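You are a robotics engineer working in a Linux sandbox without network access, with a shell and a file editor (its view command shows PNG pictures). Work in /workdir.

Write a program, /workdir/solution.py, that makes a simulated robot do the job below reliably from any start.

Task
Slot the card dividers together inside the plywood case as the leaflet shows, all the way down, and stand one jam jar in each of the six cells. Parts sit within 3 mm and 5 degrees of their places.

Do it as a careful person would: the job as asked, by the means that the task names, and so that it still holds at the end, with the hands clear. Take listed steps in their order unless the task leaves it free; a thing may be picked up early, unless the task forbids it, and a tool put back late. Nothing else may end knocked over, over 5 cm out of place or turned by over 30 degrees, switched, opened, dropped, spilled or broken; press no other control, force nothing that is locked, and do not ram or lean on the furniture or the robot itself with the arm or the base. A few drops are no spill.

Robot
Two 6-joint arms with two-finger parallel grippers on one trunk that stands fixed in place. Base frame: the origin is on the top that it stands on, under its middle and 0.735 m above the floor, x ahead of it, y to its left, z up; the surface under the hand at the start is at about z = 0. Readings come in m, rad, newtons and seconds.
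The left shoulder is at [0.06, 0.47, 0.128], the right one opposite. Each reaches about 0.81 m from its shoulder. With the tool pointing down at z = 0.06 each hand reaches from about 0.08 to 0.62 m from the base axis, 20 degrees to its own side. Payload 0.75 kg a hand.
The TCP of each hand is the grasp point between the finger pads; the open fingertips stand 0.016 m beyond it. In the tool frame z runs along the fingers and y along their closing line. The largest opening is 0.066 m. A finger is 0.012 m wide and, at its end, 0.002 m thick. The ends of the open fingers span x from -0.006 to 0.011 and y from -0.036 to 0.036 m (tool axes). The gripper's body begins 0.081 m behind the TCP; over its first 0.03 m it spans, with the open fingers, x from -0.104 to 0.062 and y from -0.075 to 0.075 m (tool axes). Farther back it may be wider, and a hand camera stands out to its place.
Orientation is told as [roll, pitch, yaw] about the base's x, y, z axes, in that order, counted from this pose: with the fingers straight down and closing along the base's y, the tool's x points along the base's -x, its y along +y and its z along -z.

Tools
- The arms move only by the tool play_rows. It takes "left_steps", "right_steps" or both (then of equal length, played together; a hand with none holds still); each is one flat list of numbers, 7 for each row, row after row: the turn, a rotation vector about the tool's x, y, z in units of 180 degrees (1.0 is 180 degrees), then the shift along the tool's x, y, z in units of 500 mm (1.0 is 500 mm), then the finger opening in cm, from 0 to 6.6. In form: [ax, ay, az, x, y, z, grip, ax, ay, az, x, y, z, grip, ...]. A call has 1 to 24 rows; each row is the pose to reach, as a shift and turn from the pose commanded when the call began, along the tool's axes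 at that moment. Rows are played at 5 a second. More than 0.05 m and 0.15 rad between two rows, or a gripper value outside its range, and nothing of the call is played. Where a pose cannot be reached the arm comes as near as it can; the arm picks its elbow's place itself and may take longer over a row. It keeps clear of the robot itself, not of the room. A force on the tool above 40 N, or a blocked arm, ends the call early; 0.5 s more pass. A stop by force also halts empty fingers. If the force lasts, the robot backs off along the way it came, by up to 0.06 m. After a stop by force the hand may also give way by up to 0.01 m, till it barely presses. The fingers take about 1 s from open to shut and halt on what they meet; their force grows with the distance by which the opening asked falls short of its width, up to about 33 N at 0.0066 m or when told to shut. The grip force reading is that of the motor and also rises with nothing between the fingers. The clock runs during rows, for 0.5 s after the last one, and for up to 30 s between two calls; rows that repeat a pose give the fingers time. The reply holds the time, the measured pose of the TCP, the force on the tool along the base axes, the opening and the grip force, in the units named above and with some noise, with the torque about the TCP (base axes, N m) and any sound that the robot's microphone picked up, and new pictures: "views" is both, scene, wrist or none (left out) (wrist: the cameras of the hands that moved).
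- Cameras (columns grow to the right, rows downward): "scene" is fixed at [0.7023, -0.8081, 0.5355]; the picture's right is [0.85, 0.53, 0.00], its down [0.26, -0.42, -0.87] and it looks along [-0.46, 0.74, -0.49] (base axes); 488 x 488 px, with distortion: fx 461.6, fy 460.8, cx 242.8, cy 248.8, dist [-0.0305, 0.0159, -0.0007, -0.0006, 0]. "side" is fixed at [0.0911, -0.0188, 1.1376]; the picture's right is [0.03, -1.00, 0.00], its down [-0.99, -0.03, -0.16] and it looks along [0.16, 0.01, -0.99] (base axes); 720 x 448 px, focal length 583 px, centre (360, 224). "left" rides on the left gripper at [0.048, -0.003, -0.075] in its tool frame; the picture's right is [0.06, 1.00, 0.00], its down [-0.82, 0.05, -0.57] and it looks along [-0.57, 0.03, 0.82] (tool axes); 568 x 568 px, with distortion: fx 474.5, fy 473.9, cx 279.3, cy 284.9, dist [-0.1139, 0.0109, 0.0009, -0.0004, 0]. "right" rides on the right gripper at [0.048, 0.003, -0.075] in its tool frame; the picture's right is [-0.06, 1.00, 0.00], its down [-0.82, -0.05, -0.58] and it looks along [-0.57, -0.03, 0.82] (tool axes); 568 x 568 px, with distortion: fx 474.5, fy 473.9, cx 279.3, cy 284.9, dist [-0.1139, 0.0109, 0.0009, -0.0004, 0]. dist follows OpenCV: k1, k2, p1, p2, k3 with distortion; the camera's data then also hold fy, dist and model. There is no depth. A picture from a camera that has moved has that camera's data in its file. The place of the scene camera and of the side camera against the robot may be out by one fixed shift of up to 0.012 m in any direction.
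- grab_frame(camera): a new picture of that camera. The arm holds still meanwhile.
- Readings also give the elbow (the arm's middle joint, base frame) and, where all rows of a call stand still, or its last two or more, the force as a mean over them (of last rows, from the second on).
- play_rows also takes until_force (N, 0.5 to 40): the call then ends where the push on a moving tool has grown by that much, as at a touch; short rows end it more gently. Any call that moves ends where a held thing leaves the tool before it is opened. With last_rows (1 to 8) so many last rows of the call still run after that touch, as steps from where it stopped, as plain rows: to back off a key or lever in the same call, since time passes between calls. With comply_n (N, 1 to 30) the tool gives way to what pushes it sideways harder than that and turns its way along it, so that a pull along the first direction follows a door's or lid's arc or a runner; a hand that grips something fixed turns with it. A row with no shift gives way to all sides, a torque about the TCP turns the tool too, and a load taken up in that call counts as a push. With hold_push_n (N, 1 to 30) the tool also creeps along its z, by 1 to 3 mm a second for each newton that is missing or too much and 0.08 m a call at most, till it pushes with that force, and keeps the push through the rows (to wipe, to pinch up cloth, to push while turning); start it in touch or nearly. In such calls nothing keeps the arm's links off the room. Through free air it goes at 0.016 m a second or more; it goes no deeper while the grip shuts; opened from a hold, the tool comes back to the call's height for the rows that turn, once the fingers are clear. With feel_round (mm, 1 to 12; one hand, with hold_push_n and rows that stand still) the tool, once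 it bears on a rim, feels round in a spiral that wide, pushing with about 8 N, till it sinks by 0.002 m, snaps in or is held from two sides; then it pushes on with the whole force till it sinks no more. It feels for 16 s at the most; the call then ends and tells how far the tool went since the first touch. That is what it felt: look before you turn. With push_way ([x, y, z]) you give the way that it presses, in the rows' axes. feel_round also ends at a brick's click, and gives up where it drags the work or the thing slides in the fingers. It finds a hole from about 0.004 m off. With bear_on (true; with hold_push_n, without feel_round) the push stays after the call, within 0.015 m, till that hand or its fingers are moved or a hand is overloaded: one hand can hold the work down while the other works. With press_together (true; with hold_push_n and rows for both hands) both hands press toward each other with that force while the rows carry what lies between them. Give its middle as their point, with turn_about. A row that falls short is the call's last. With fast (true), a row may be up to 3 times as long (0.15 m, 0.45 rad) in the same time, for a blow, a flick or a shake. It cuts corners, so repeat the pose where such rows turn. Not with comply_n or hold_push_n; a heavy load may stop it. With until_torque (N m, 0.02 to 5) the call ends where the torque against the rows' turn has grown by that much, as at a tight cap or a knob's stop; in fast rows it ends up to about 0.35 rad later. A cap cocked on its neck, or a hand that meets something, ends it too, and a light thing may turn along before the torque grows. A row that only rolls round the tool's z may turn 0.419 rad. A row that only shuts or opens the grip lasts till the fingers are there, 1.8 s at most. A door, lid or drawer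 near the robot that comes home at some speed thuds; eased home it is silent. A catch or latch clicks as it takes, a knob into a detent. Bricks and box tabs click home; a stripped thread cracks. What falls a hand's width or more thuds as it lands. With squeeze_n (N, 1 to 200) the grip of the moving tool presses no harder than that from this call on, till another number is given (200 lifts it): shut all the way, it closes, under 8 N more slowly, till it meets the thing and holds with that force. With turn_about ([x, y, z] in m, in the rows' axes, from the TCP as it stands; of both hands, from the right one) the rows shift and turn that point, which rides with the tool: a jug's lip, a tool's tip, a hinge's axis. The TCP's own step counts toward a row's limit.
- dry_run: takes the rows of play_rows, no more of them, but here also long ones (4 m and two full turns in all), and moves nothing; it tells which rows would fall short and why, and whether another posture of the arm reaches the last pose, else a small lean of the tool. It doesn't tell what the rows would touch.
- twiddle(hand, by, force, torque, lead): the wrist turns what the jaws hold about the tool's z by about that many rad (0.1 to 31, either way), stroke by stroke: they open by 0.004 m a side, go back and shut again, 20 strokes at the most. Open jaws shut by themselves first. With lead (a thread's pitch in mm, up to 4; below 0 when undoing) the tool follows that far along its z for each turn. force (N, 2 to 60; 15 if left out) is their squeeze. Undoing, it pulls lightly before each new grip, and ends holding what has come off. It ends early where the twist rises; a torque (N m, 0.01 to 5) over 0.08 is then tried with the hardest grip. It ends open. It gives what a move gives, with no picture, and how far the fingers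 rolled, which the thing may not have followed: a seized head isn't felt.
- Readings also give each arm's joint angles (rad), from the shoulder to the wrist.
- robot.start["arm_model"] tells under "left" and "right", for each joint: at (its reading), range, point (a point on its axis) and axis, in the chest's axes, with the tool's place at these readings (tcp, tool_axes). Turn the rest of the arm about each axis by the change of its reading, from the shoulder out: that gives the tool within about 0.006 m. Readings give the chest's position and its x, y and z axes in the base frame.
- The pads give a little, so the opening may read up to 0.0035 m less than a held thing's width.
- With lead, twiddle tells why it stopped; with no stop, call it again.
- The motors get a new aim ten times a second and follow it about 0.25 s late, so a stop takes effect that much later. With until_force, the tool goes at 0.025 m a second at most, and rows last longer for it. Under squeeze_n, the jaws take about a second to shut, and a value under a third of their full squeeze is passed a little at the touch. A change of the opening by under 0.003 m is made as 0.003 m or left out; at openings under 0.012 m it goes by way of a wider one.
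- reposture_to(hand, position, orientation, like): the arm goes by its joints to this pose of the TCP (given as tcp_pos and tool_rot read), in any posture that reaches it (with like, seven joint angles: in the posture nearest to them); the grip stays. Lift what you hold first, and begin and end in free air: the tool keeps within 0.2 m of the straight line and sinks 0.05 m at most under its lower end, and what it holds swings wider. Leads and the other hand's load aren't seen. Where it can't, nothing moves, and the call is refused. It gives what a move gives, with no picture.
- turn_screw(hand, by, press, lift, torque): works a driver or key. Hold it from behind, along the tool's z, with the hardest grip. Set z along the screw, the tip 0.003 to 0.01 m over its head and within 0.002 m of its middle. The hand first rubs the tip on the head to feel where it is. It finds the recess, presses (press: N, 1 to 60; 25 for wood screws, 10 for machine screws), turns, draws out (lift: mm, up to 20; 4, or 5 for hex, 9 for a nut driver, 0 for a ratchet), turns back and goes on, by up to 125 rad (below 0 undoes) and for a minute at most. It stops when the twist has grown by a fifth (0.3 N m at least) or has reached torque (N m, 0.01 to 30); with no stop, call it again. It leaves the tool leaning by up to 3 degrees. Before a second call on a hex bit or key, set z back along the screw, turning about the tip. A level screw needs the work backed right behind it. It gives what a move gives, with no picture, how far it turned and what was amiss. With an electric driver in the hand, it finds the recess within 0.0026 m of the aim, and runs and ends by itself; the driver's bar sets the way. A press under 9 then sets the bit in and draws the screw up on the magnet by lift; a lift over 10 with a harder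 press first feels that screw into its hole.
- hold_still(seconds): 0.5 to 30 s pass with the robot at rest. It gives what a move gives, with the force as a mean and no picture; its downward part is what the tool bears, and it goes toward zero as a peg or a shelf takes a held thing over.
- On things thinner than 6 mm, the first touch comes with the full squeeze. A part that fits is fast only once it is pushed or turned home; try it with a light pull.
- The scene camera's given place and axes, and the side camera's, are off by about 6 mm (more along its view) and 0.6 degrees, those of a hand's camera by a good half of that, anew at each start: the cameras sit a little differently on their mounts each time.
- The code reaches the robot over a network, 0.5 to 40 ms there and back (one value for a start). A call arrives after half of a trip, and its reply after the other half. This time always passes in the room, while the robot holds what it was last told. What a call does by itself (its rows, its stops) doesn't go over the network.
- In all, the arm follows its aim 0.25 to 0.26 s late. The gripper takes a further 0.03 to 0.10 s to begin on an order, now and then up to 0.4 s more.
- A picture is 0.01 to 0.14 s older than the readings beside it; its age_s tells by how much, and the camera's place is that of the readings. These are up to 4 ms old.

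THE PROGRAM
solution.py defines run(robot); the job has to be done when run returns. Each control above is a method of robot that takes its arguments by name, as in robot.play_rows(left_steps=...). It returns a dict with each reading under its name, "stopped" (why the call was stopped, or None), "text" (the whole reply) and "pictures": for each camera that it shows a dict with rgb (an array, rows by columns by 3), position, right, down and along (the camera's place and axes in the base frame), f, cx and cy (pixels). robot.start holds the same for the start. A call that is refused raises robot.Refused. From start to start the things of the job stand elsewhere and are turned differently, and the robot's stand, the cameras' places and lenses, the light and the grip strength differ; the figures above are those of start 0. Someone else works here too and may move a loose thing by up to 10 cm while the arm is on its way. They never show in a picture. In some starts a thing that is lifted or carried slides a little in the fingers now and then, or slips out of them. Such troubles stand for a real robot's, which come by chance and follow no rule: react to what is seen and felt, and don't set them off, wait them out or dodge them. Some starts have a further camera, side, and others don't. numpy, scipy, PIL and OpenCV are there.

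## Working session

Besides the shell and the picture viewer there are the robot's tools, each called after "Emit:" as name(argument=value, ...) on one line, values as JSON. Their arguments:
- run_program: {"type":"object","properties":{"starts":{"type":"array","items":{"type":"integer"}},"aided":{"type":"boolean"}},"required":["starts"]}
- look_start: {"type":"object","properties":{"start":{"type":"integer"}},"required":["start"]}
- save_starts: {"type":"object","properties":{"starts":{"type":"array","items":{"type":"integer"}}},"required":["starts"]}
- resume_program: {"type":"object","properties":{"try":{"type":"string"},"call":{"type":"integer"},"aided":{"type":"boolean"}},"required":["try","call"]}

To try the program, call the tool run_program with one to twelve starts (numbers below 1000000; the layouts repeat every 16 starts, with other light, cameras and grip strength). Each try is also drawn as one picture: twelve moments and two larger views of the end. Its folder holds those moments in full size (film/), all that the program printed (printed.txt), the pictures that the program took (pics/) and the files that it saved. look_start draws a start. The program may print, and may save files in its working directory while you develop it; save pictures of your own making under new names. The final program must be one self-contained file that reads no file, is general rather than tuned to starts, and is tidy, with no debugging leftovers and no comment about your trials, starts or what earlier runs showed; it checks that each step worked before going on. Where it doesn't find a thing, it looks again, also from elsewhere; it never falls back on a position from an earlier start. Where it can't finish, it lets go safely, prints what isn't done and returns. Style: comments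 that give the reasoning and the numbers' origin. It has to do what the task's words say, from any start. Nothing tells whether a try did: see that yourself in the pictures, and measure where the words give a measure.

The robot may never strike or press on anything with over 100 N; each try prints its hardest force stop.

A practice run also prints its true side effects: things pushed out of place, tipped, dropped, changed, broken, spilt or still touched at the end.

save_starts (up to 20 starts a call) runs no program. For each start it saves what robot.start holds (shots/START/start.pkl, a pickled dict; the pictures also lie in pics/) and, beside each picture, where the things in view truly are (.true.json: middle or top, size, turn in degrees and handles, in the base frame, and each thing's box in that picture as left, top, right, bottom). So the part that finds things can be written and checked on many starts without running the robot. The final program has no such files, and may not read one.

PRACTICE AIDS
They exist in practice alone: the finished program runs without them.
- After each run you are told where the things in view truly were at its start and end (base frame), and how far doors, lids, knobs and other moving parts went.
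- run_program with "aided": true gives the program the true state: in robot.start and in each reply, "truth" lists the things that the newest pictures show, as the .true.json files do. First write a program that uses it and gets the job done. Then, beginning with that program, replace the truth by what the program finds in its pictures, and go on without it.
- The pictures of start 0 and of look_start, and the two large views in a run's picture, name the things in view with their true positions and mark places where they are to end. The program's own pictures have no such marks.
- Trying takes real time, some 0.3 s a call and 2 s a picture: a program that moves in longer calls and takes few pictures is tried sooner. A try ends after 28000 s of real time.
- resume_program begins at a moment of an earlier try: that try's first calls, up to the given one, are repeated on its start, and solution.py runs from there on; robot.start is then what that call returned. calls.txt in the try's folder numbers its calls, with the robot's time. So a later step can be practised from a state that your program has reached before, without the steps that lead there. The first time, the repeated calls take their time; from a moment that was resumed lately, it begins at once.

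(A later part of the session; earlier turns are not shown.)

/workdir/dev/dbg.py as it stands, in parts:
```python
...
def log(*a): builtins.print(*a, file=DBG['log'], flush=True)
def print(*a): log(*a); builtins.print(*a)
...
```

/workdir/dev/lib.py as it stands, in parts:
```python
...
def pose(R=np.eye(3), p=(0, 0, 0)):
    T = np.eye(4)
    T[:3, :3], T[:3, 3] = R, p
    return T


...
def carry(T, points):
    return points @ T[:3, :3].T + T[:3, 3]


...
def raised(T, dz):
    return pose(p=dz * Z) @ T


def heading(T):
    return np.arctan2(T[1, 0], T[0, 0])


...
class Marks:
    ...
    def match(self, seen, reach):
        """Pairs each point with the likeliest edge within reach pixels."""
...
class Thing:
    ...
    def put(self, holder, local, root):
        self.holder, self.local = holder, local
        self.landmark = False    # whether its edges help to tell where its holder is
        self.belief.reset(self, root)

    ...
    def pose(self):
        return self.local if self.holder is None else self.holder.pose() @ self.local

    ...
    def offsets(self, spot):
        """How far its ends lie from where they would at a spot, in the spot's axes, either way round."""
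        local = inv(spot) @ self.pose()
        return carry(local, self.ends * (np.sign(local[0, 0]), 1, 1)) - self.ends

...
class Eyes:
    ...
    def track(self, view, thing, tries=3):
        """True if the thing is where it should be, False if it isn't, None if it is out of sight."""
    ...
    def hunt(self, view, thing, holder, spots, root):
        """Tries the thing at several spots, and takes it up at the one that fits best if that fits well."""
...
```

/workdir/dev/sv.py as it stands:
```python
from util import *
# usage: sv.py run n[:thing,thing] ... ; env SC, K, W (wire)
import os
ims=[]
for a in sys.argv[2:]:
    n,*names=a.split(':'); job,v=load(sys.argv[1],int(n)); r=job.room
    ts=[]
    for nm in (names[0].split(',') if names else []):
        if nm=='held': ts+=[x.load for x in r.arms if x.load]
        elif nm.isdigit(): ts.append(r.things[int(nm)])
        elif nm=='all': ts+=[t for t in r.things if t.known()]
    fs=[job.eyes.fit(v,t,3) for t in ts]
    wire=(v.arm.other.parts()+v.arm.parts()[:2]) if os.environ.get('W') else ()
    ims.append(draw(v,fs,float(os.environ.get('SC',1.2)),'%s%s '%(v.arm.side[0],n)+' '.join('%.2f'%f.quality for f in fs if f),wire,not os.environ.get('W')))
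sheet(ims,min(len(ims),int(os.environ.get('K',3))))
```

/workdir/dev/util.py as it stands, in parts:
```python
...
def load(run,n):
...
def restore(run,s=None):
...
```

```bash
cd /workdir; grep -n -A28 "SET right jar#12" runs/013_start55/log.txt | cut -c1-260; python3 - <<'E'
import pickle,numpy as np
np.set_printoptions(linewidth=200,suppress=True,precision=3)
C=pickle.load(open('/workdir/runs/013_start55/calls.pkl','rb'))
for i in range(966,982):
    n,kw,d=C[i]
    k={a:(len(b)//7 if 'steps' in a else np.round(b,3) if isinstance(b,list) else b) for a,b in kw.items()}
    print(i+1,n,k,'\n    ',d.get('left_tcp_pos'),d.get('left_tool_rot'),d.get('left_joint angles'),'R',d.get('right_tcp_pos'))
E
```

```text
837:SET right jar#12 lying [348.9 -189.2] +12/+1.04/54 @938 t1492 r1628
838-  v194 l track jar#12: True n 60 q 0.89 s 0 [-0.8 1.8 1.2 2.3 0.7 0.1]
839-  v195 l track jar#12: True n 91 q 0.88 s 0 [-0.4 0.9 0.7 11.9 2.2 0.1]
840-CLOSE left jar#12 +10/-0.70/32 @966 t1550 r1676
841-  took [-0.2 0.0 -0.9 -0.0 1.8 -0.0] 0.0522
842-Trying again: the left arm stopped: short of its aim.
843-SET left jar#12  [121.8 176.9] +11/-0.70/31 @974 t1564 r1693
844-Trying again: the left arm refused: it found no way there; nothing moved.
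845-SET left jar#12  [93.2 153.6] +11/-0.70/31 @975 t1570 r1702
846-Trying again: the left arm refused: it found no way there; nothing moved.
847-  ![976 play_rows] stops so far: 1, the hardest at 40 N | stopped in row 3 (left hand): the force on the tool passed its limit at 40 N (the readings are from after the stop) (hand on the other arm); the commanded pose is now the measured one
848-Trying again: the left arm stopped: stopped in row 3 (left hand): the force on the tool passed its limit at 40 N (the readings are from after the stop) (hand on the other arm); the commanded pose is now the measured one.
849-  ![977 play_rows] stops so far: 1, the hardest at 40 N
850-SET left jar#12  [77.7 224.1] +11/-0.70/31 @977 t1576 r1712
851-  ![978 reposture_to] stops so far: 1, the hardest at 40 N
852-  ![979 play_rows] stops so far: 1, the hardest at 40 N
853-  ![980 play_rows] stops so far: 1, the hardest at 40 N
854-  ![981 play_rows] stops so far: 1, the hardest at 40 N
855-  ![982 play_rows] stops so far: 1, the hardest at 40 N
856-  ![983 play_rows] stops so far: 1, the hardest at 40 N
857-  ![984 play_rows] stops so far: 1, the hardest at 40 N
858-  ![985 play_rows] stops so far: 1, the hardest at 40 N
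859-  ![986 play_rows] stops so far: 1, the hardest at 40 N
860-  ![987 play_rows] stops so far: 1, the hardest at 40 N
861-  ![988 play_rows] stops so far: 1, the hardest at 40 N
862-  ![989 play_rows] stops so far: 1, the hardest at 40 N
863-  ![990 play_rows] stops so far: 1, the hardest at 40 N
864-  ![991 play_rows] stops so far: 1, the hardest at 40 N
865-  ![992 play_rows] stops so far: 1, the hardest at 40 N
967 play_rows {'left_steps': 6} 
     [0.3198, -0.1533, 0.0445] [0.009, -0.854, -0.765] [1.29, 0.836, 0.0, 1.108, -0.798, 0.569, 1.077] R [0.3141, -0.155, 0.1623]
968 play_rows {'left_steps': 6} 
     [0.3194, -0.1526, 0.0349] [0.009, -0.852, -0.766] [1.29, 0.846, 0.0, 1.121, -0.822, 0.553, 1.105] R [0.3141, -0.155, 0.1626]
969 play_rows {'left_steps': 2} 
     [0.3192, -0.1518, 0.0301] [0.011, -0.854, -0.766] [1.29, 0.852, 0.0, 1.127, -0.836, 0.545, 1.122] R [0.314, -0.1551, 0.1628]
970 play_rows {'left_steps': 6} 
     [0.3209, -0.1515, 0.0228] [0.004, -0.853, -0.759] [1.286, 0.864, 0.0, 1.129, -0.853, 0.532, 1.145] R [0.314, -0.1551, 0.163]
971 play_rows {'left_steps': 3} 
     [0.3212, -0.1521, 0.0234] [0.002, -0.857, -0.756] [1.288, 0.864, 0.0, 1.129, -0.862, 0.532, 1.155] R [0.3141, -0.1551, 0.1632]
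972 play_rows {'left_steps': 9} 
     [0.3194, -0.1487, 0.0327] [0.016, -0.832, -0.764] [1.288, 0.843, 0.0, 1.124, -0.792, 0.567, 1.082] R [0.314, -0.1551, 0.1634]
973 play_rows {'left_steps': 12} 
     [0.3155, -0.1493, 0.1177] [0.019, -0.806, -0.768] [1.292, 0.747, 0.0, 0.998, -0.579, 0.759, 0.826] R [0.3171, -0.1578, 0.1649]
974 play_rows {'left_steps': 8} 
     [0.3126, -0.149, 0.1293] [0.025, -0.782, -0.775] [1.295, 0.745, 0.0, 0.949, -0.532, 0.82, 0.77] R [0.3189, -0.1578, 0.1718]
975 play_rows {'left_steps': 6} 
     [0.31, -0.1477, 0.137] [0.028, -0.757, -0.778] [1.295, 0.745, 0.0, 0.913, -0.494, 0.871, 0.728] R [0.3201, -0.157, 0.1798]
976 play_rows {'left_steps': 6} 
     [0.3103, -0.1476, 0.138] [0.033, -0.759, -0.78] [1.297, 0.745, 0.0, 0.909, -0.499, 0.876, 0.731] R [0.3203, -0.1567, 0.1808]
977 play_rows {'left_steps': 2} 
     [0.309, -0.1451, 0.1388] [0.037, -0.738, -0.778] [1.297, 0.745, 0.0, 0.897, -0.482, 0.904, 0.716] R [0.3204, -0.1565, 0.1812]
978 reposture_to {'hand': 'left', 'position': array([ 0.309, -0.146,  0.144]), 'orientation': array([ 0.03 , -0.747, -0.774])} 
     [0.3085, -0.1445, 0.1328] [0.039, -0.726, -0.78] [1.295, 0.752, 0.0, 0.901, -0.475, 0.906, 0.712] R [0.3204, -0.1567, 0.1815]
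979 play_rows {'left_steps': 14} 
     [0.1414, 0.1188, 0.1829] [0.12, -0.056, -1.03] [1.417, 0.009, 0.0, 1.719, -0.133, 1.41, 0.41] R [0.3204, -0.1567, 0.1814]
980 play_rows {'left_steps': 12} 
     [0.0766, 0.2295, 0.1605] [-0.005, 0.735, -1.529] [1.508, 0.124, 0.0, 1.822, -0.009, 1.932, -0.019] R [0.3204, -0.1567, 0.1813]
981 play_rows {'left_steps': 7} 
     [0.0781, 0.228, 0.1452] [-0.007, 0.73, -1.525] [1.503, 0.143, 0.0, 1.848, -0.009, 1.881, -0.019] R [0.3204, -0.1567, 0.1813]
982 play_rows {'left_steps': 7} 
     [0.0772, 0.2291, 0.133] [-0.007, 0.728, -1.529] [1.506, 0.157, 0.0, 1.873, -0.009, 1.841, -0.021] R [0.3205, -0.1567, 0.1813]
```

```bash
cd /workdir; sed -n 965,985p runs/013_start55/calls.txt | cut -c1-220; python3 dev/t31.py 013 | grep "dividers\|start"
```

```text
965 1547.0 s grab_frame
966 1549.5 s play_rows
967 1551.2 s play_rows
968 1553.0 s play_rows
969 1553.9 s play_rows
970 1555.8 s play_rows
971 1557.1 s play_rows
972 1559.5 s play_rows
973 1562.4 s play_rows
974 1564.5 s play_rows
975 1570.0 s play_rows
976 1574.7 s play_rows
977 1575.6 s play_rows
978 1579.4 s reposture_to
979 1583.2 s play_rows
980 1586.2 s play_rows
981 1588.1 s play_rows
982 1590.1 s play_rows
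983 1592.0 s play_rows
984 1594.0 s play_rows
985 1595.9 s play_rows
start54
   dividers 7/7 seats worst 0.9 mm 0.7 deg; jars 6/6 cells: 1.6 0.5 1.6 1.7 0.6 0.9
start55
   dividers 7/7 seats worst 0.9 mm 0.2 deg; jars 6/6 cells: 1.4 0.9 1.8 0.8 1.1 1.5
start56
   dividers 7/7 seats worst 0.8 mm 0.1 deg; jars 6/6 cells: 2.0 0.9 1.8 1.6 0.5 0.2
start57
   dividers 7/7 seats worst 1.0 mm 0.1 deg; jars 6/6 cells: 1.0 1.9 2.5 1.0 0.5 1.6
start58
   dividers 7/7 seats worst 0.9 mm 0.7 deg; jars 6/6 cells: 1.5 1.5 1.0 1.3 1.7 1.1
start59
   dividers 7/7 seats worst 0.9 mm 0.3 deg; jars 6/6 cells: 1.5 0.6 1.2 0.4 1.8 1.9
start61
   dividers 7/7 seats worst 0.8 mm 0.9 deg; jars 6/6 cells: 2.2 2.2 3.1 3.3 1.1 1.0
start62
   dividers 7/7 seats worst 0.7 mm 0.1 deg; jars 6/6 cells: 2.1 2.0 1.0 0.5 1.5 1.8
start63
   dividers 7/7 seats worst 0.9 mm 0.1 deg; jars 6/6 cells: 0.6 1.8 0.6 0.8 1.6 2.0
start64
   dividers 7/7 seats worst 0.7 mm 0.2 deg; jars 6/6 cells: 0.8 1.3 0.7 0.9 0.7 1.7
```

```bash
cd /workdir; grep -n "SEEN" -B4 runs/013_start61/log.txt | tail -62 | grep -v "^--\| c[0-9]" | cut -c1-150; cat dev/t31.py
```

```text
576-  v149 r track case#0: True n 339 q 0.60 s 0 [0.6 -0.4 -0.3 -0.3 -0.2 2.4]
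577-  v149 r hunt jar#15: True n 53 q 0.95 s 0 [-0.1 1.1 0.1 0.1 0.1 -0.0] (3) [376.5 52.2 8.2]
578:SEEN jar#15 [62.0 -31.0] w0 views 1 0.47 [0.0 1.0] @680 t1073 r1240
663-  v164 r track case#0: True n 647 q 0.62 s 2 [-0.3 0.8 -0.3 4.1 0.1 -2.5]
664-  v164 r track jar#13: True n 47 q 0.92 s 0 [-0.0 -0.0 0.0 0.0 -0.1 -0.0]
665-  v165 r track case#0: True n 568 q 0.60 s 5 [1.2 0.6 1.2 0.2 -4.8 -1.5]
666-  v165 r track jar#13: True n 58 q 0.82 s 0 [-0.2 -0.1 -0.2 -0.1 -0.7 0.0]
667:SEEN jar#13 [62.0 31.0] w0 views 4 0.97 [1.7 -1.3] @771 t1202 r1382
728-  v178 r track case#0: True n 608 q 0.63 s 14 [-0.8 -1.7 -3.1 0.8 0.7 1.3]
729-  v178 r hunt jar#11: True n 76 q 0.90 s 0 [0.3 -0.1 0.2 -0.1 -0.0 0.1] (3) [378.4 -11.7 8.5]
730:SEEN jar#11 [0.0 -31.0] w0 views 1 0.14 [0.3 -0.1] @835 t1292 r1471
791-  v191 r track case#0: True n 518 q 0.60 s 2 [-0.5 -0.1 0.1 0.3 -5.1 2.0]
792-  v191 r hunt jar#14: True n 74 q 0.95 s 0 [0.7 0.3 0.2 0.2 0.1 -0.0] (3) [314.9 -12.2 8.7]
793:SEEN jar#14 [0.0 31.0] w0 views 1 0.37 [0.8 0.3] @896 t1377 r1557
859-  v204 r track case#0: True n 534 q 0.76 s 6 [-0.8 -0.4 -0.9 2.7 7.4 -2.3]
860-  v204 r hunt jar#10: True n 75 q 0.95 s 0 [-0.2 0.1 0.4 -0.1 0.2 0.0] (3) [378.4 -74.1 7.6]
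861:SEEN jar#10 [-62.0 -31.0] w0 views 1 0.07 [-0.1 0.0] @962 t1469 r1661
922-  v217 r track case#0: True n 597 q 0.68 s 5 [0.5 -1.2 -1.3 0.7 -1.4 2.0]
923-  v217 r hunt jar#12: True n 74 q 0.88 s 0 [-0.2 0.3 0.4 0.2 0.2 0.0] (3) [316.6 -73.5 7.6]
924:SEEN jar#12 [-62.0 31.0] w0 views 1 0.12 [-0.1 0.3] @1024 t1557 r1757
925-  v218 l track case#0: True n 433 q 0.68 s 1 [-0.3 0.6 1.1 -0.3 3.0 -1.2]
926-  v218 l hunt jar#15: True n 42 q 0.89 s 0 [0.8 0.9 -0.1 0.2 -0.1 -0.1] (3) [376.8 52.0 9.2]
927:SEEN jar#15 [62.0 -31.0] w0 views 1 0.53 [0.8 0.8] @1027 t1563 r1763
930-  v220 r track case#0: True n 687 q 0.64 s 2 [-0.5 -0.5 -0.2 -1.5 0.2 4.3]
931-  v220 r track jar#13: True n 75 q 0.83 s 0 [0.2 -0.1 0.0 0.1 -0.0 -0.1]
932-  v221 r track case#0: True n 732 q 0.60 s 3 [-0.7 0.0 0.1 -5.1 4.5 -0.3]
933-  v221 r track jar#13: True n 75 q 0.90 s 0 [0.0 -0.1 0.1 0.5 -0.1 0.0]
934:SEEN jar#13 [62.0 31.0] w0 views 3 1.27 [2.4 -1.4] @1036 t1581 r1781
998-  v234 l track case#0: True n 648 q 0.71 s 0 [0.4 0.0 0.2 -1.3 0.1 0.1]
999-  v234 l hunt jar#13: True n 74 q 0.91 s 0 [0.6 0.4 -0.1 -0.0 0.0 0.0] (3) [314.7 52.1 9.9]
1000:SEEN jar#13 [62.0 31.0] w0 views 1 0.28 [0.6 0.4] @1099 t1668 r1878
1001-  v235 l track case#0: True n 590 q 0.73 s 1 [-1.0 -0.0 -0.6 -0.3 2.8 0.4]
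1002-  v235 l hunt jar#11: True n 73 q 0.87 s 1 [-1.5 -1.1 0.2 -0.3 0.2 -0.1] (3) [378.5 -12.2 9.0]
1003:SEEN jar#11 [0.0 -31.0] w0 views 1 0.85 [-1.5 -1.2] @1103 t1678 r1886
1004-  v236 l track case#0: True n 594 q 0.73 s 0 [-0.0 -0.1 -0.1 -0.5 0.7 0.1]
1005-  v236 l hunt jar#14: True n 76 q 0.95 s 0 [-0.7 0.1 0.1 0.0 0.1 0.0] (3) [315.2 -11.7 9.0]
1006:SEEN jar#14 [0.0 31.0] w0 views 1 0.34 [-0.7 0.1] @1105 t1680 r1890
1007-  v237 l track case#0: True n 592 q 0.72 s 0 [-0.1 -0.1 -0.0 -0.6 0.5 -0.7]
1008-  v237 l hunt jar#10: True n 33 q 0.89 s 1 [-1.5 -0.5 0.1 -0.1 0.2 -0.1] (3) [378.0 -74.1 8.4]
1009:SEEN jar#10 [-62.0 -31.0] w0 views 1 0.70 [-1.5 -0.5] @1107 t1683 r1893
1010-  v238 l track case#0: True n 590 q 0.73 s 0 [-0.0 -0.1 0.0 -0.2 0.3 0.6]
1011-  v238 l hunt jar#12: True n 50 q 0.85 s 1 [-1.4 -1.1 0.0 -0.1 0.2 0.2] (3) [316.7 -74.4 8.4]
1012:SEEN jar#12 [-62.0 31.0] w0 views 1 0.80 [-1.4 -1.1] @1109 t1685 r1897
import sys,re,glob,pickle; sys.path.insert(0,'/workdir/dev')
from util import *; import score
E=[]
for d in sorted(glob.glob('/workdir/runs/%s*'%sys.argv[1])):
    print(d[-7:]); L=open(d+'/log.txt').read().split('\n'); last=None; rows={}
    for i,l in enumerate(L):
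        m=re.match(r'  v(\d+) ',l)
        if m: last=int(m[1])
        m=re.match(r'SEEN jar#(\d+) \[(.*?)\] w\d views (\d) (\S+) \[(.*?)\]',l)
        if m:
            v=pickle.load(open(d+'/v%03d.pkl'%last,'rb')); T=[(t['name'],t['centre'],t['yaw']) for t in v['truth']]
            yaw=heading(v['snap']['things'][0][1]); ty=np.radians([t[2] for t in T if 'case' in t[0]][0]); sg=np.sign(np.cos(yaw-ty))
            seat=np.array(m[2].split(),float); got=np.array(m[5].split(),float)
            o=[x for x in score.offsets(T) if 'jar' in x[0] and np.allclose(x[1]*sg,seat) and np.linalg.norm(x[2])<10]
            if o:
                t=o[0][2][:2]*sg; E.append([*(got-t),int(m[3]),len(rows.get(m[1],[]))]); rows.setdefault(m[1],[]).append('%s/%s v%s'%(got,t.round(1),m[3]))
    for k,r in rows.items(): print('  ',k,' | '.join(r))
    v=pickle.load(open(sorted(glob.glob(d+'/v*.pkl'))[-1],'rb')); print('  ',score.summary([(t['name'],t['centre'],t['yaw']) for t in v['truth']]))
E=np.array(E); print('rms',np.sqrt((E[:,:2]**2).mean(0)),'mean',E[:,:2].mean(0),'first',np.sqrt((E[E[:,3]==0,:2]**2).mean(0)),'later',np.sqrt((E[E[:,3]>0,:2]**2).mean(0)))
```

```bash
cd /workdir/dev; SC=1.35 K=2 python3 sv.py 013_start61 178:0,11 191:0,14 204:0,10 235:0,11
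```

```text
(no output)
```

View /workdir/dev/v.png

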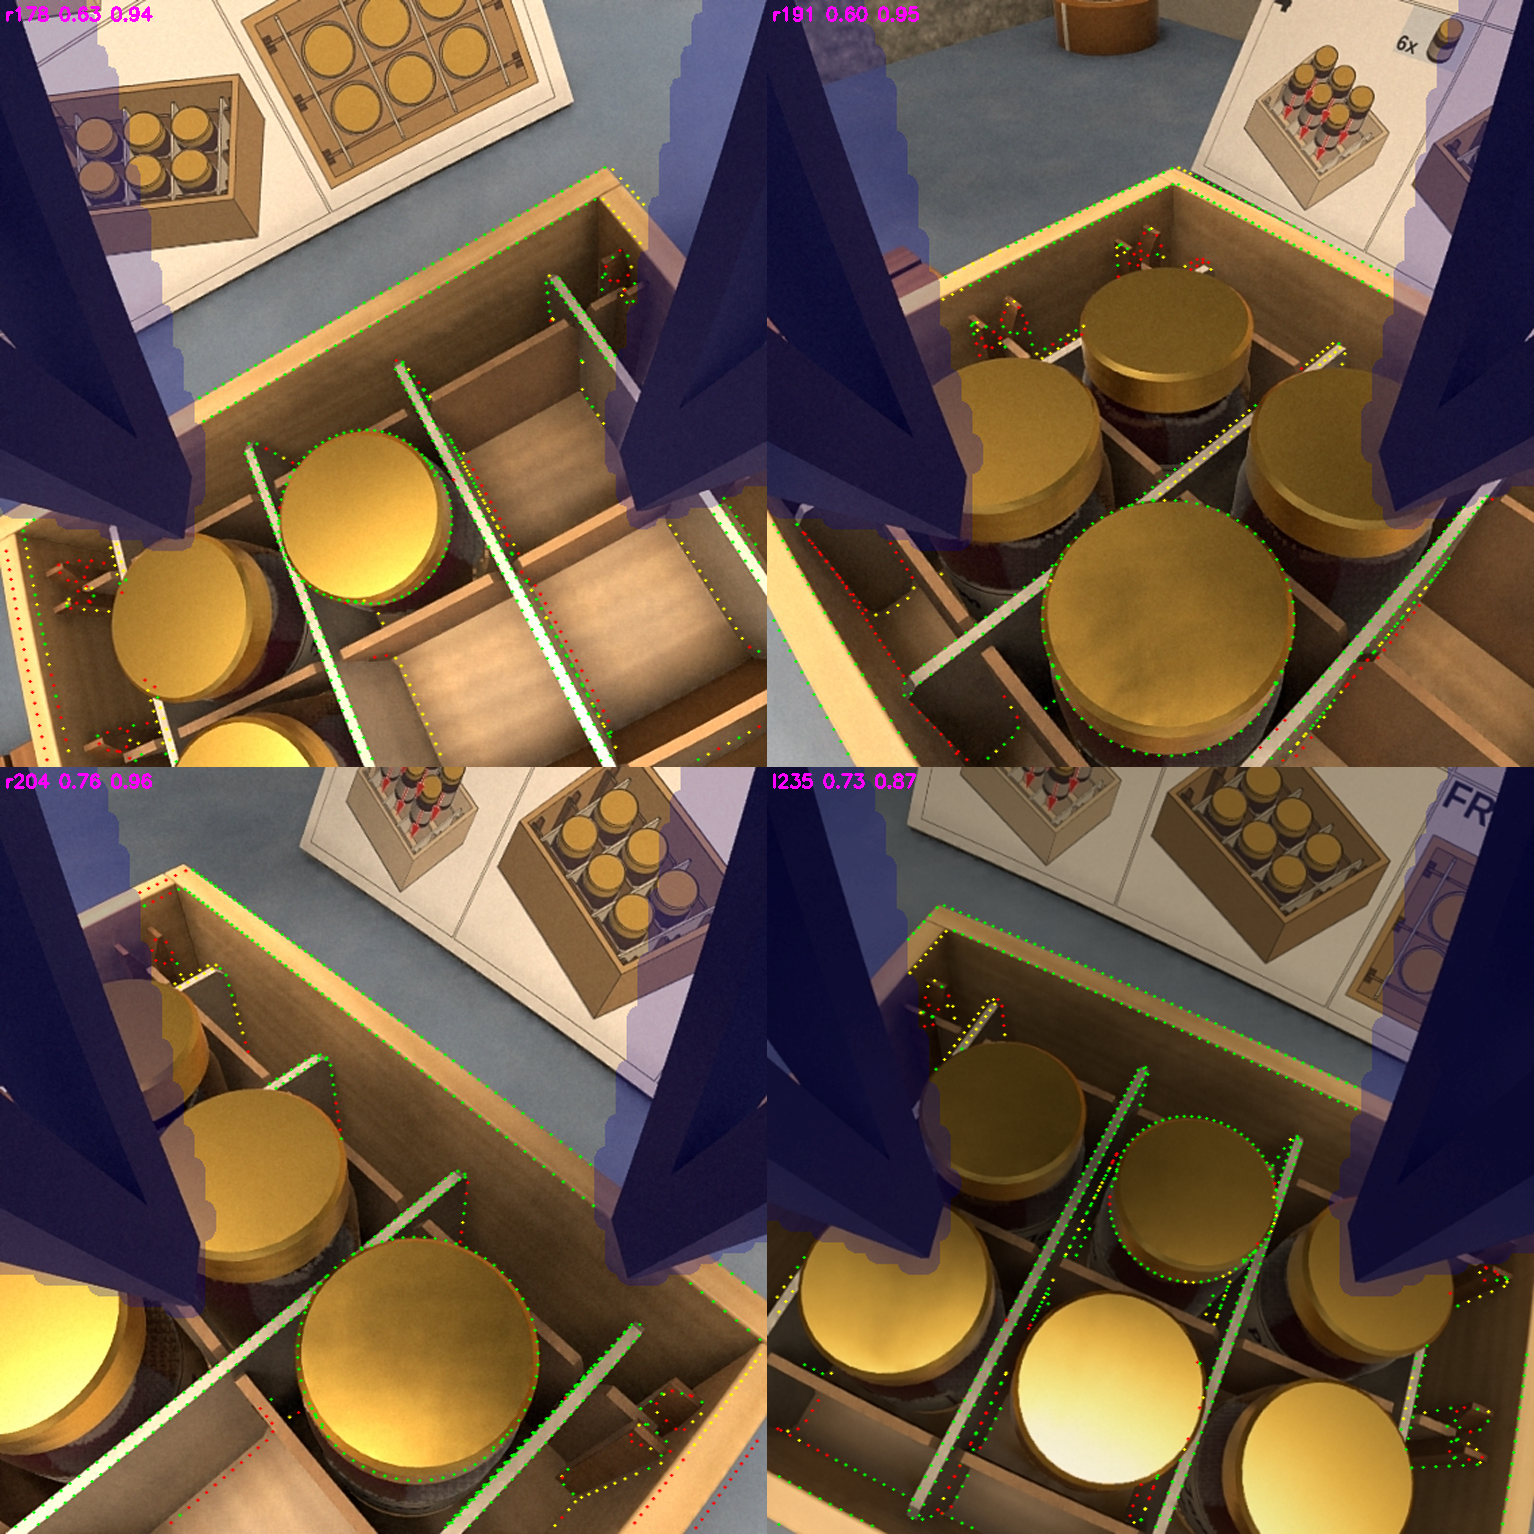

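```bash
cd /workdir/dev; cat > t41.py <<'E'
from util import *; import score
for d in sorted(glob.glob('/workdir/runs/%s*'%sys.argv[1])):
    job=restore(d.split('/')[-1]); v=pickle.load(open(sorted(glob.glob(d+'/v*.pkl'))[-1],'rb')); T=[(t['name'],t['centre'],t['yaw']) for t in v['truth']]
    yaw=heading(job.case.pose()); ty=np.radians([t[2] for t in T if 'case' in t[0]][0]); sg=np.sign(np.cos(yaw-ty))
    out=[]
    for c in sorted(job.crosses,key=lambda c:c.seat[0,3]):
        o=carry(c.local,np.array([0,0,.066]))-carry(c.seat,np.array([0,0,.066]))
        t=[x[2]*sg for x in score.offsets(T) if 'cross' in x[0] and np.allclose(np.array(x[1])*sg,c.seat[:2,3]*1000)]
        out.append('%+.1f,%+.1f,%+.1f (%+.1f)'%(*(o*1000),t[0][0] if t else np.nan))
    print(d[-7:],' | '.join(out))
E
python3 t41.py 013; python3 t41.py 010; grep -n "SEEN cross\|SEEN long" -B3 ../runs/013_start61/log.txt | grep -v "^--\| c[0-9]" | cut -c1-170
```

```text
start54 +0.3,-0.1,+0.7 (+0.6) | +0.7,+0.1,+0.5 (-0.2) | +0.7,+0.4,+0.3 (-0.0) | +1.1,+0.5,+0.5 (+0.2)
start55 +0.2,+1.0,+0.3 (-0.0) | +0.4,+0.1,+0.5 (-0.8) | -0.0,-0.1,+0.5 (-0.5) | +0.6,-1.3,+1.5 (-0.3)
start56 +0.1,-0.1,+0.3 (+0.1) | -0.3,+0.3,+0.1 (+0.1) | +0.0,+0.1,+0.4 (+0.3) | +0.3,-0.7,+0.8 (+0.5)
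start57 +0.5,+0.5,+0.4 (+0.1) | +0.4,-0.1,+0.7 (-0.1) | +0.3,+0.5,-0.1 (+0.9) | +0.4,+0.1,+0.7 (+0.8)
start58 -1.1,+0.4,+1.3 (+0.1) | -0.4,-1.7,+0.2 (-0.9) | +0.0,-1.6,+0.9 (+0.2) | -0.3,-0.9,-0.2 (+0.2)
start59 +0.1,-0.4,+0.5 (-0.2) | +0.1,+0.2,+0.6 (+0.3) | -0.2,-0.1,+0.9 (+0.9) | +0.0,+0.3,+1.4 (-0.6)
start61 +0.0,-0.2,+0.3 (-0.2) | +1.0,-0.4,+0.3 (-0.2) | +1.8,-0.1,+0.9 (-0.2) | +2.0,-0.1,+2.1 (+0.8)
start62 -0.2,-0.1,+0.3 (-0.3) | -0.0,-0.1,+0.4 (+0.1) | +0.2,-0.8,+0.5 (-0.5) | -0.6,-0.6,+0.9 (-0.0)
start63 +0.2,+0.1,+0.5 (-0.7) | +0.0,+0.1,+0.8 (+0.4) | +0.7,+1.0,+0.1 (-0.6) | +0.5,+0.6,-0.2 (+0.5)
start64 -0.2,+0.3,+0.9 (+0.4) | -0.1,-0.2,+0.6 (+0.5) | -0.1,-0.3,+0.6 (+0.6) | +0.3,-0.2,+1.1 (+0.4)
start37 +0.3,-0.1,+0.7 (+0.6) | +0.1,-0.7,+0.9 (-0.2) | -0.2,-0.4,+0.5 (-0.0) | +0.2,-0.4,+0.2 (+0.0)
start38 +1.7,-0.3,+0.1 (+0.2) | +0.5,+0.0,+0.9 (+0.4) | -1.4,+0.9,-2.0 (+0.6) | +0.7,-0.6,+0.1 (-0.2)
start42 +0.4,-0.0,+0.6 (-0.6) | -0.1,-1.4,+0.7 (-0.6) | -0.4,+0.2,+0.2 (-0.6) | +0.5,-0.0,+0.4 (+0.5)
start44 +1.0,-0.2,-0.7 (+0.3) | -0.2,-0.4,+1.1 (+0.5) | +0.4,-0.2,-0.0 (-0.3) | +0.5,-0.4,-0.4 (-0.0)
start49 -0.5,+0.4,+1.3 (+0.5) | -1.1,+0.1,+0.7 (-0.3) | -0.8,-0.5,+0.6 (-0.1) | -0.4,-0.4,+0.1 (+0.0)
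start50 +0.6,+0.6,+0.0 (-0.2) | +0.4,-0.1,+0.8 (-0.1) | -0.2,-0.3,+0.9 (+1.1) | +0.1,-0.1,+0.9 (+0.3)
start51 -0.4,+0.1,-0.4 (-0.1) | +0.0,-0.2,+0.0 (-0.7) | -0.7,-0.1,-0.8 (+0.6) | -0.4,+0.3,+0.3 (+0.0)
start52 +0.3,-0.2,+0.8 (-0.5) | +0.2,+0.0,-0.1 (-0.3) | +1.0,+1.0,+0.4 (-0.2) | +0.5,+0.6,-0.1 (+1.0)
109-  v49 l track case#0: True n 363 q 0.78 s 0 [0.5 -0.4 -0.3 -0.7 0.7 -1.1]
110-  v49 l hunt long#5: True n 205 q 0.95 s 1 [-0.6 -0.1 0.5 0.3 -0.2 3.1] (9) [346.9 -11.7 8.8]
111:SEEN long#5 [0.0 0.0] w0 views 1 0.26 [-0.7 -0.2 0.8 -0.7 -0.0 0.2] @199 t338 r340
169-  v62 l track case#0: True n 305 q 0.85 s 0 [0.3 0.6 -0.2 0.8 0.4 -1.8]
170-  v62 l hunt long#4: True n 118 q 0.89 s 0 [0.7 0.6 1.2 -7.0 -0.1 -0.1] (9) [408.4 -10.7 8.9]
171:SEEN long#4 [0.0 -62.0] w0 views 1 0.23 [0.4 0.2 0.7 0.4 0.0 0.6] @257 t420 r449
230-  v75 l track case#0: True n 343 q 0.87 s 1 [0.9 -0.2 0.2 -2.4 -1.6 0.6]
231-  v75 l hunt long#3: True n 175 q 0.95 s 0 [-0.1 -0.2 1.5 -0.1 -3.5 -0.8] (9) [284.4 -11.2 9.2]
232:SEEN long#3 [0.0 62.0] w0 views 1 0.42 [-0.3 0.1 0.7 -0.3 0.1 1.2] @318 t513 r572
233-  v76 l track case#0: True n 333 q 0.88 s 0 [-0.0 -0.2 -0.1 0.9 1.4 0.5]
234-  v76 l hunt long#5: True n 180 q 0.93 s 0 [-0.5 0.1 0.8 -0.7 -0.1 2.0] (9) [346.6 -11.1 9.0]
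235:SEEN long#5 [0.0 0.0] w0 views 1 0.29 [-0.4 -0.1 0.8 -0.4 0.3 0.9] @322 t521 r580
236-  v77 l track case#0: True n 334 q 0.87 s 0 [-0.1 0.0 0.0 0.2 0.6 -0.4]
237-  v77 l hunt long#4: True n 150 q 0.88 s 3 [0.4 1.5 2.5 -9.0 7.2 -6.2] (9) [407.7 -10.1 10.3]
238:SEEN long#4 [0.0 -62.0] w0 views 1 0.77 [0.5 1.4 2.3 0.5 0.7 1.7] @324 t523 r585
239-  v78 l track case#0: True n 408 q 0.90 s 0 [0.5 -0.1 0.2 -2.0 -0.7 -1.2]
240-  v78 l hunt long#3: True n 155 q 0.96 s 0 [-0.1 -0.4 1.9 -0.5 -4.8 -0.8] (9) [284.6 -10.7 9.4]
241:SEEN long#3 [0.0 62.0] w0 views 1 0.53 [-0.3 0.0 0.6 -0.3 -0.1 1.6] @328 t531 r593
297-  v89 l track case#0: True n 281 q 0.86 s 0 [-0.0 0.3 -0.1 0.7 1.4 -0.2]
298-  v89 l hunt cross#9: True n 127 q 0.88 s 2 [-0.6 1.2 1.0 13.5 -1.0 -0.2] (9) [347.3 -42.4 9.2]
299:SEEN cross#9 [-31.0 0.0] w0 views 1 0.46 [-0.5 1.0 1.2 -0.5 0.9 1.4] @391 t633 r722
363-  v102 l track case#0: True n 514 q 0.91 s 1 [-0.1 0.5 0.5 2.3 3.6 1.1]
364-  v102 l hunt cross#7: True n 124 q 0.94 s 1 [-0.6 1.0 1.5 1.4 23.6 5.8] (9) [347.6 19.6 9.7]
365:SEEN cross#7 [31.0 0.0] w0 views 1 0.65 [-0.1 0.9 1.9 -0.1 0.8 1.1] @454 t718 r830
433-  glance [-0.0 1.0 1.7 -0.0 0.0 1.9]
434-  v118 r track case#0: True n 480 q 0.82 s 5 [-0.8 0.4 1.2 6.7 1.6 3.4]
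435-  v118 r hunt cross#8: True n 112 q 0.90 s 1 [0.5 0.1 1.5 -5.9 -29.9 7.4] (9) [347.6 -103.6 8.6]
436:SEEN cross#8 [-93.0 0.0] w0 views 1 0.54 [-0.0 0.1 1.0 -0.0 0.1 1.6] @538 t866 r1011
495-  v131 l hunt cross#6: True n 137 q 0.87 s 2 [0.6 1.0 3.7 3.6 -3.2 -1.0] (9) [346.9 83.1 9.8]
496-  v132 l track case#0: True n 459 q 0.63 s 11 [-2.2 0.1 1.7 -1.9 -2.4 -0.2]
497-  v132 l track cross#6: True n 153 q 0.91 s 9 [0.5 -0.3 -4.1 14.9 1.1 0.4]
498:SEEN cross#6 [93.0 0.0] w0 views 2 0.25 [1.0 0.7 -0.8 1.0 0.6 -0.4] @601 t957 r1110
499-  v133 r track case#0: True n 577 q 0.76 s 2 [-0.3 2.2 1.0 1.8 0.6 -1.5]
500-  v133 r hunt cross#9: True n 163 q 0.94 s 6 [0.0 1.8 1.2 34.8 -16.9 8.1] (9) [346.8 -42.8 7.0]
501:SEEN cross#9 [-31.0 0.0] w0 views 1 0.28 [-0.4 1.4 0.3 -0.4 1.4 0.4] @604 t962 r1115
502-  v134 l track case#0: True n 515 q 0.86 s 0 [0.4 -1.3 -0.1 -0.3 -0.4 0.7]
503-  v134 l hunt cross#7: True n 120 q 0.88 s 3 [-0.1 0.6 0.9 34.8 -0.1 -0.2] (9) [347.3 20.5 7.7]
504:SEEN cross#7 [31.0 0.0] w0 views 1 0.33 [-0.1 0.5 1.0 -0.1 0.5 1.0] @606 t965 r1118
505-  v135 r track case#0: True n 454 q 0.83 s 2 [-0.8 1.0 0.4 2.9 4.4 -4.2]
506-  v135 r hunt cross#8: True n 95 q 0.95 s 0 [1.0 -0.7 1.4 1.6 -17.9 -5.7] (9) [346.8 -102.9 7.0]
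507:SEEN cross#8 [-93.0 0.0] w0 views 1 0.22 [0.1 -0.2 -0.1 0.1 -0.1 0.7] @610 t972 r1125
508-  v136 l track case#0: True n 481 q 0.86 s 0 [-0.0 -0.4 0.2 -0.5 -0.1 4.5]
509-  v136 l hunt cross#6: True n 158 q 0.94 s 6 [0.6 0.5 4.2 50.4 -23.9 -7.8] (9) [346.8 81.9 9.4]
510:SEEN cross#6 [93.0 0.0] w0 views 1 0.75 [-0.1 1.0 2.2 -0.1 1.0 2.2] @612 t974 r1128
```

```bash
cd /workdir/dev; cat > t42.py <<'E'
from util import *; import score,re
from multiprocessing import Pool
def one(d):
    run=d.split('/')[-1]; L=open(d+'/log.txt').read().split('\n'); R=[]; last=None
    for l in L:
        m=re.match(r'  v(\d+) ',l)
        if m: last=int(m[1])
        m=re.match(r'SEEN jar#(\d+) \[(.*?)\] w\d views (\d) (\S+) \[(.*?)\]',l)
        if not m: continue
        n=last-int(m[3])+1; seat=np.array(m[2].split(),float); row=[]
        for mode in (0,1,2):
            job,v=load(run,n); snap=pickle.load(open(d+'/v%03d.pkl'%n,'rb'))['snap']
            for k,s in snap['seats'].items(): job.room.things[k].seat=s
            T=[(t['name'],t['centre'],t['yaw']) for t in v.truth]; jar=job.room.things[int(m[1])]
            sg=np.sign(np.cos(heading(job.case.pose())-np.radians([t[2] for t in T if 'case' in t[0]][0])))
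            o=[x for x in score.offsets(T) if 'jar' in x[0] and np.allclose(x[1]*sg,seat) and np.linalg.norm(x[2])<10]
            if not o: break
            if mode:
                for c in job.longs+job.crosses:
                    c.put(job.case,raised(c.seat,0.0004*(mode==2)),np.zeros((6,6))); c.landmark=c in job.crosses
            if not job.eyes.track(v,job.case) or not job.eyes.hunt(v,jar,job.case,[job.case.pose()@jar.seat],jar.seated): break
            row.append(jar.offsets(job.case.pose()@jar.seat)[0,:2]*1000-o[0][2][:2]*sg)
        if len(row)==3: R.append(row)
    return run,np.array(R)
with Pool(2) as p: out=p.map(one,sorted(glob.glob('/workdir/runs/013*')+glob.glob('/workdir/runs/010*')))
for run,R in out: print(run,len(R),*['mean %s rms %s |'%(R[:,k].mean(0),np.sqrt((R[:,k]**2).mean(0))) for k in range(3)])
R=np.concatenate([r for _,r in out]); print(len(R),np.sqrt((R**2).mean(0)),np.abs(R).max(0))
E
time python3 t42.py
```

```text
010_start37 12 mean [0.1  0.19] rms [0.48 0.54] | mean [0.17 0.25] rms [0.52 0.54] | mean [0.1  0.21] rms [0.5  0.51] |
010_start38 12 mean [-0.35  0.4 ] rms [1.26 0.66] | mean [-0.29  0.3 ] rms [0.61 0.44] | mean [-0.22  0.31] rms [0.62 0.44] |
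010_start42 12 mean [-0.3  -0.41] rms [0.36 0.55] | mean [-0.28 -0.41] rms [0.37 0.56] | mean [-0.22 -0.41] rms [0.32 0.54] |
010_start44 12 mean [0.01 0.35] rms [0.68 0.69] | mean [-0.28  0.35] rms [0.73 0.69] | mean [-0.28  0.36] rms [0.65 0.74] |
010_start49 10 mean [-0.33 -0.59] rms [0.57 0.94] | mean [ 0.53 -0.49] rms [0.72 0.76] | mean [ 0.44 -0.48] rms [0.66 0.75] |
010_start50 12 mean [-0.27  0.03] rms [0.46 0.37] | mean [-0.53  0.06] rms [0.68 0.39] | mean [-0.47  0.02] rms [0.62 0.38] |
010_start51 13 mean [-0.25 -0.05] rms [0.62 0.51] | mean [0.01 0.01] rms [0.49 0.52] | mean [0.06 0.02] rms [0.46 0.52] |
010_start52 14 mean [ 0.31 -0.03] rms [0.54 0.43] | mean [-0.23 -0.  ] rms [0.51 0.49] | mean [-0.19  0.02] rms [0.46 0.47] |
013_start54 12 mean [ 0.11 -0.12] rms [0.39 0.44] | mean [-0.49 -0.21] rms [0.67 0.39] | mean [-0.41 -0.16] rms [0.58 0.35] |
013_start55 12 mean [ 0.04 -0.12] rms [0.44 0.46] | mean [-0.21 -0.12] rms [0.63 0.43] | mean [-0.13 -0.13] rms [0.46 0.45] |
013_start56 12 mean [ 0.12 -0.03] rms [0.3  0.44] | mean [ 0.19 -0.08] rms [0.37 0.54] | mean [ 0.16 -0.06] rms [0.34 0.48] |
013_start57 12 mean [-0.37  0.07] rms [0.48 0.35] | mean [-0.73  0.05] rms [0.81 0.34] | mean [-0.69  0.07] rms [0.76 0.36] |
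013_start58 15 mean [-0.37 -0.18] rms [0.68 0.33] | mean [-0.3  -0.28] rms [0.72 0.42] | mean [-0.21 -0.26] rms [0.68 0.4 ] |
013_start59 14 mean [-0.23 -0.07] rms [0.53 0.67] | mean [-0.08 -0.09] rms [0.45 0.65] | mean [-0.15 -0.07] rms [0.48 0.67] |
013_start61 12 mean [1.3  0.11] rms [1.62 0.62] | mean [ 0.4  -0.16] rms [0.6  0.58] | mean [ 0.37 -0.15] rms [0.65 0.61] |
013_start62 12 mean [ 0.3  -0.16] rms [0.46 0.37] | mean [ 0.22 -0.12] rms [0.49 0.4 ] | mean [ 0.3 -0.1] rms [0.54 0.42] |
013_start63 13 mean [0.04 0.22] rms [0.35 0.42] | mean [-0.28  0.18] rms [0.46 0.44] | mean [-0.22  0.19] rms [0.39 0.44] |
013_start64 11 mean [-0.89 -0.28] rms [1.13 0.49] | mean [-0.92 -0.32] rms [1.2  0.48] | mean [-0.89 -0.28] rms [1.13 0.47] |
222 [[0.71 0.53]
 [0.63 0.51]
 [0.59 0.51]] [[3.44 1.99]
 [2.01 1.59]
 [1.9  1.59]]
real	4m7.344s
user	7m20.015s
sys	0m6.929s
```

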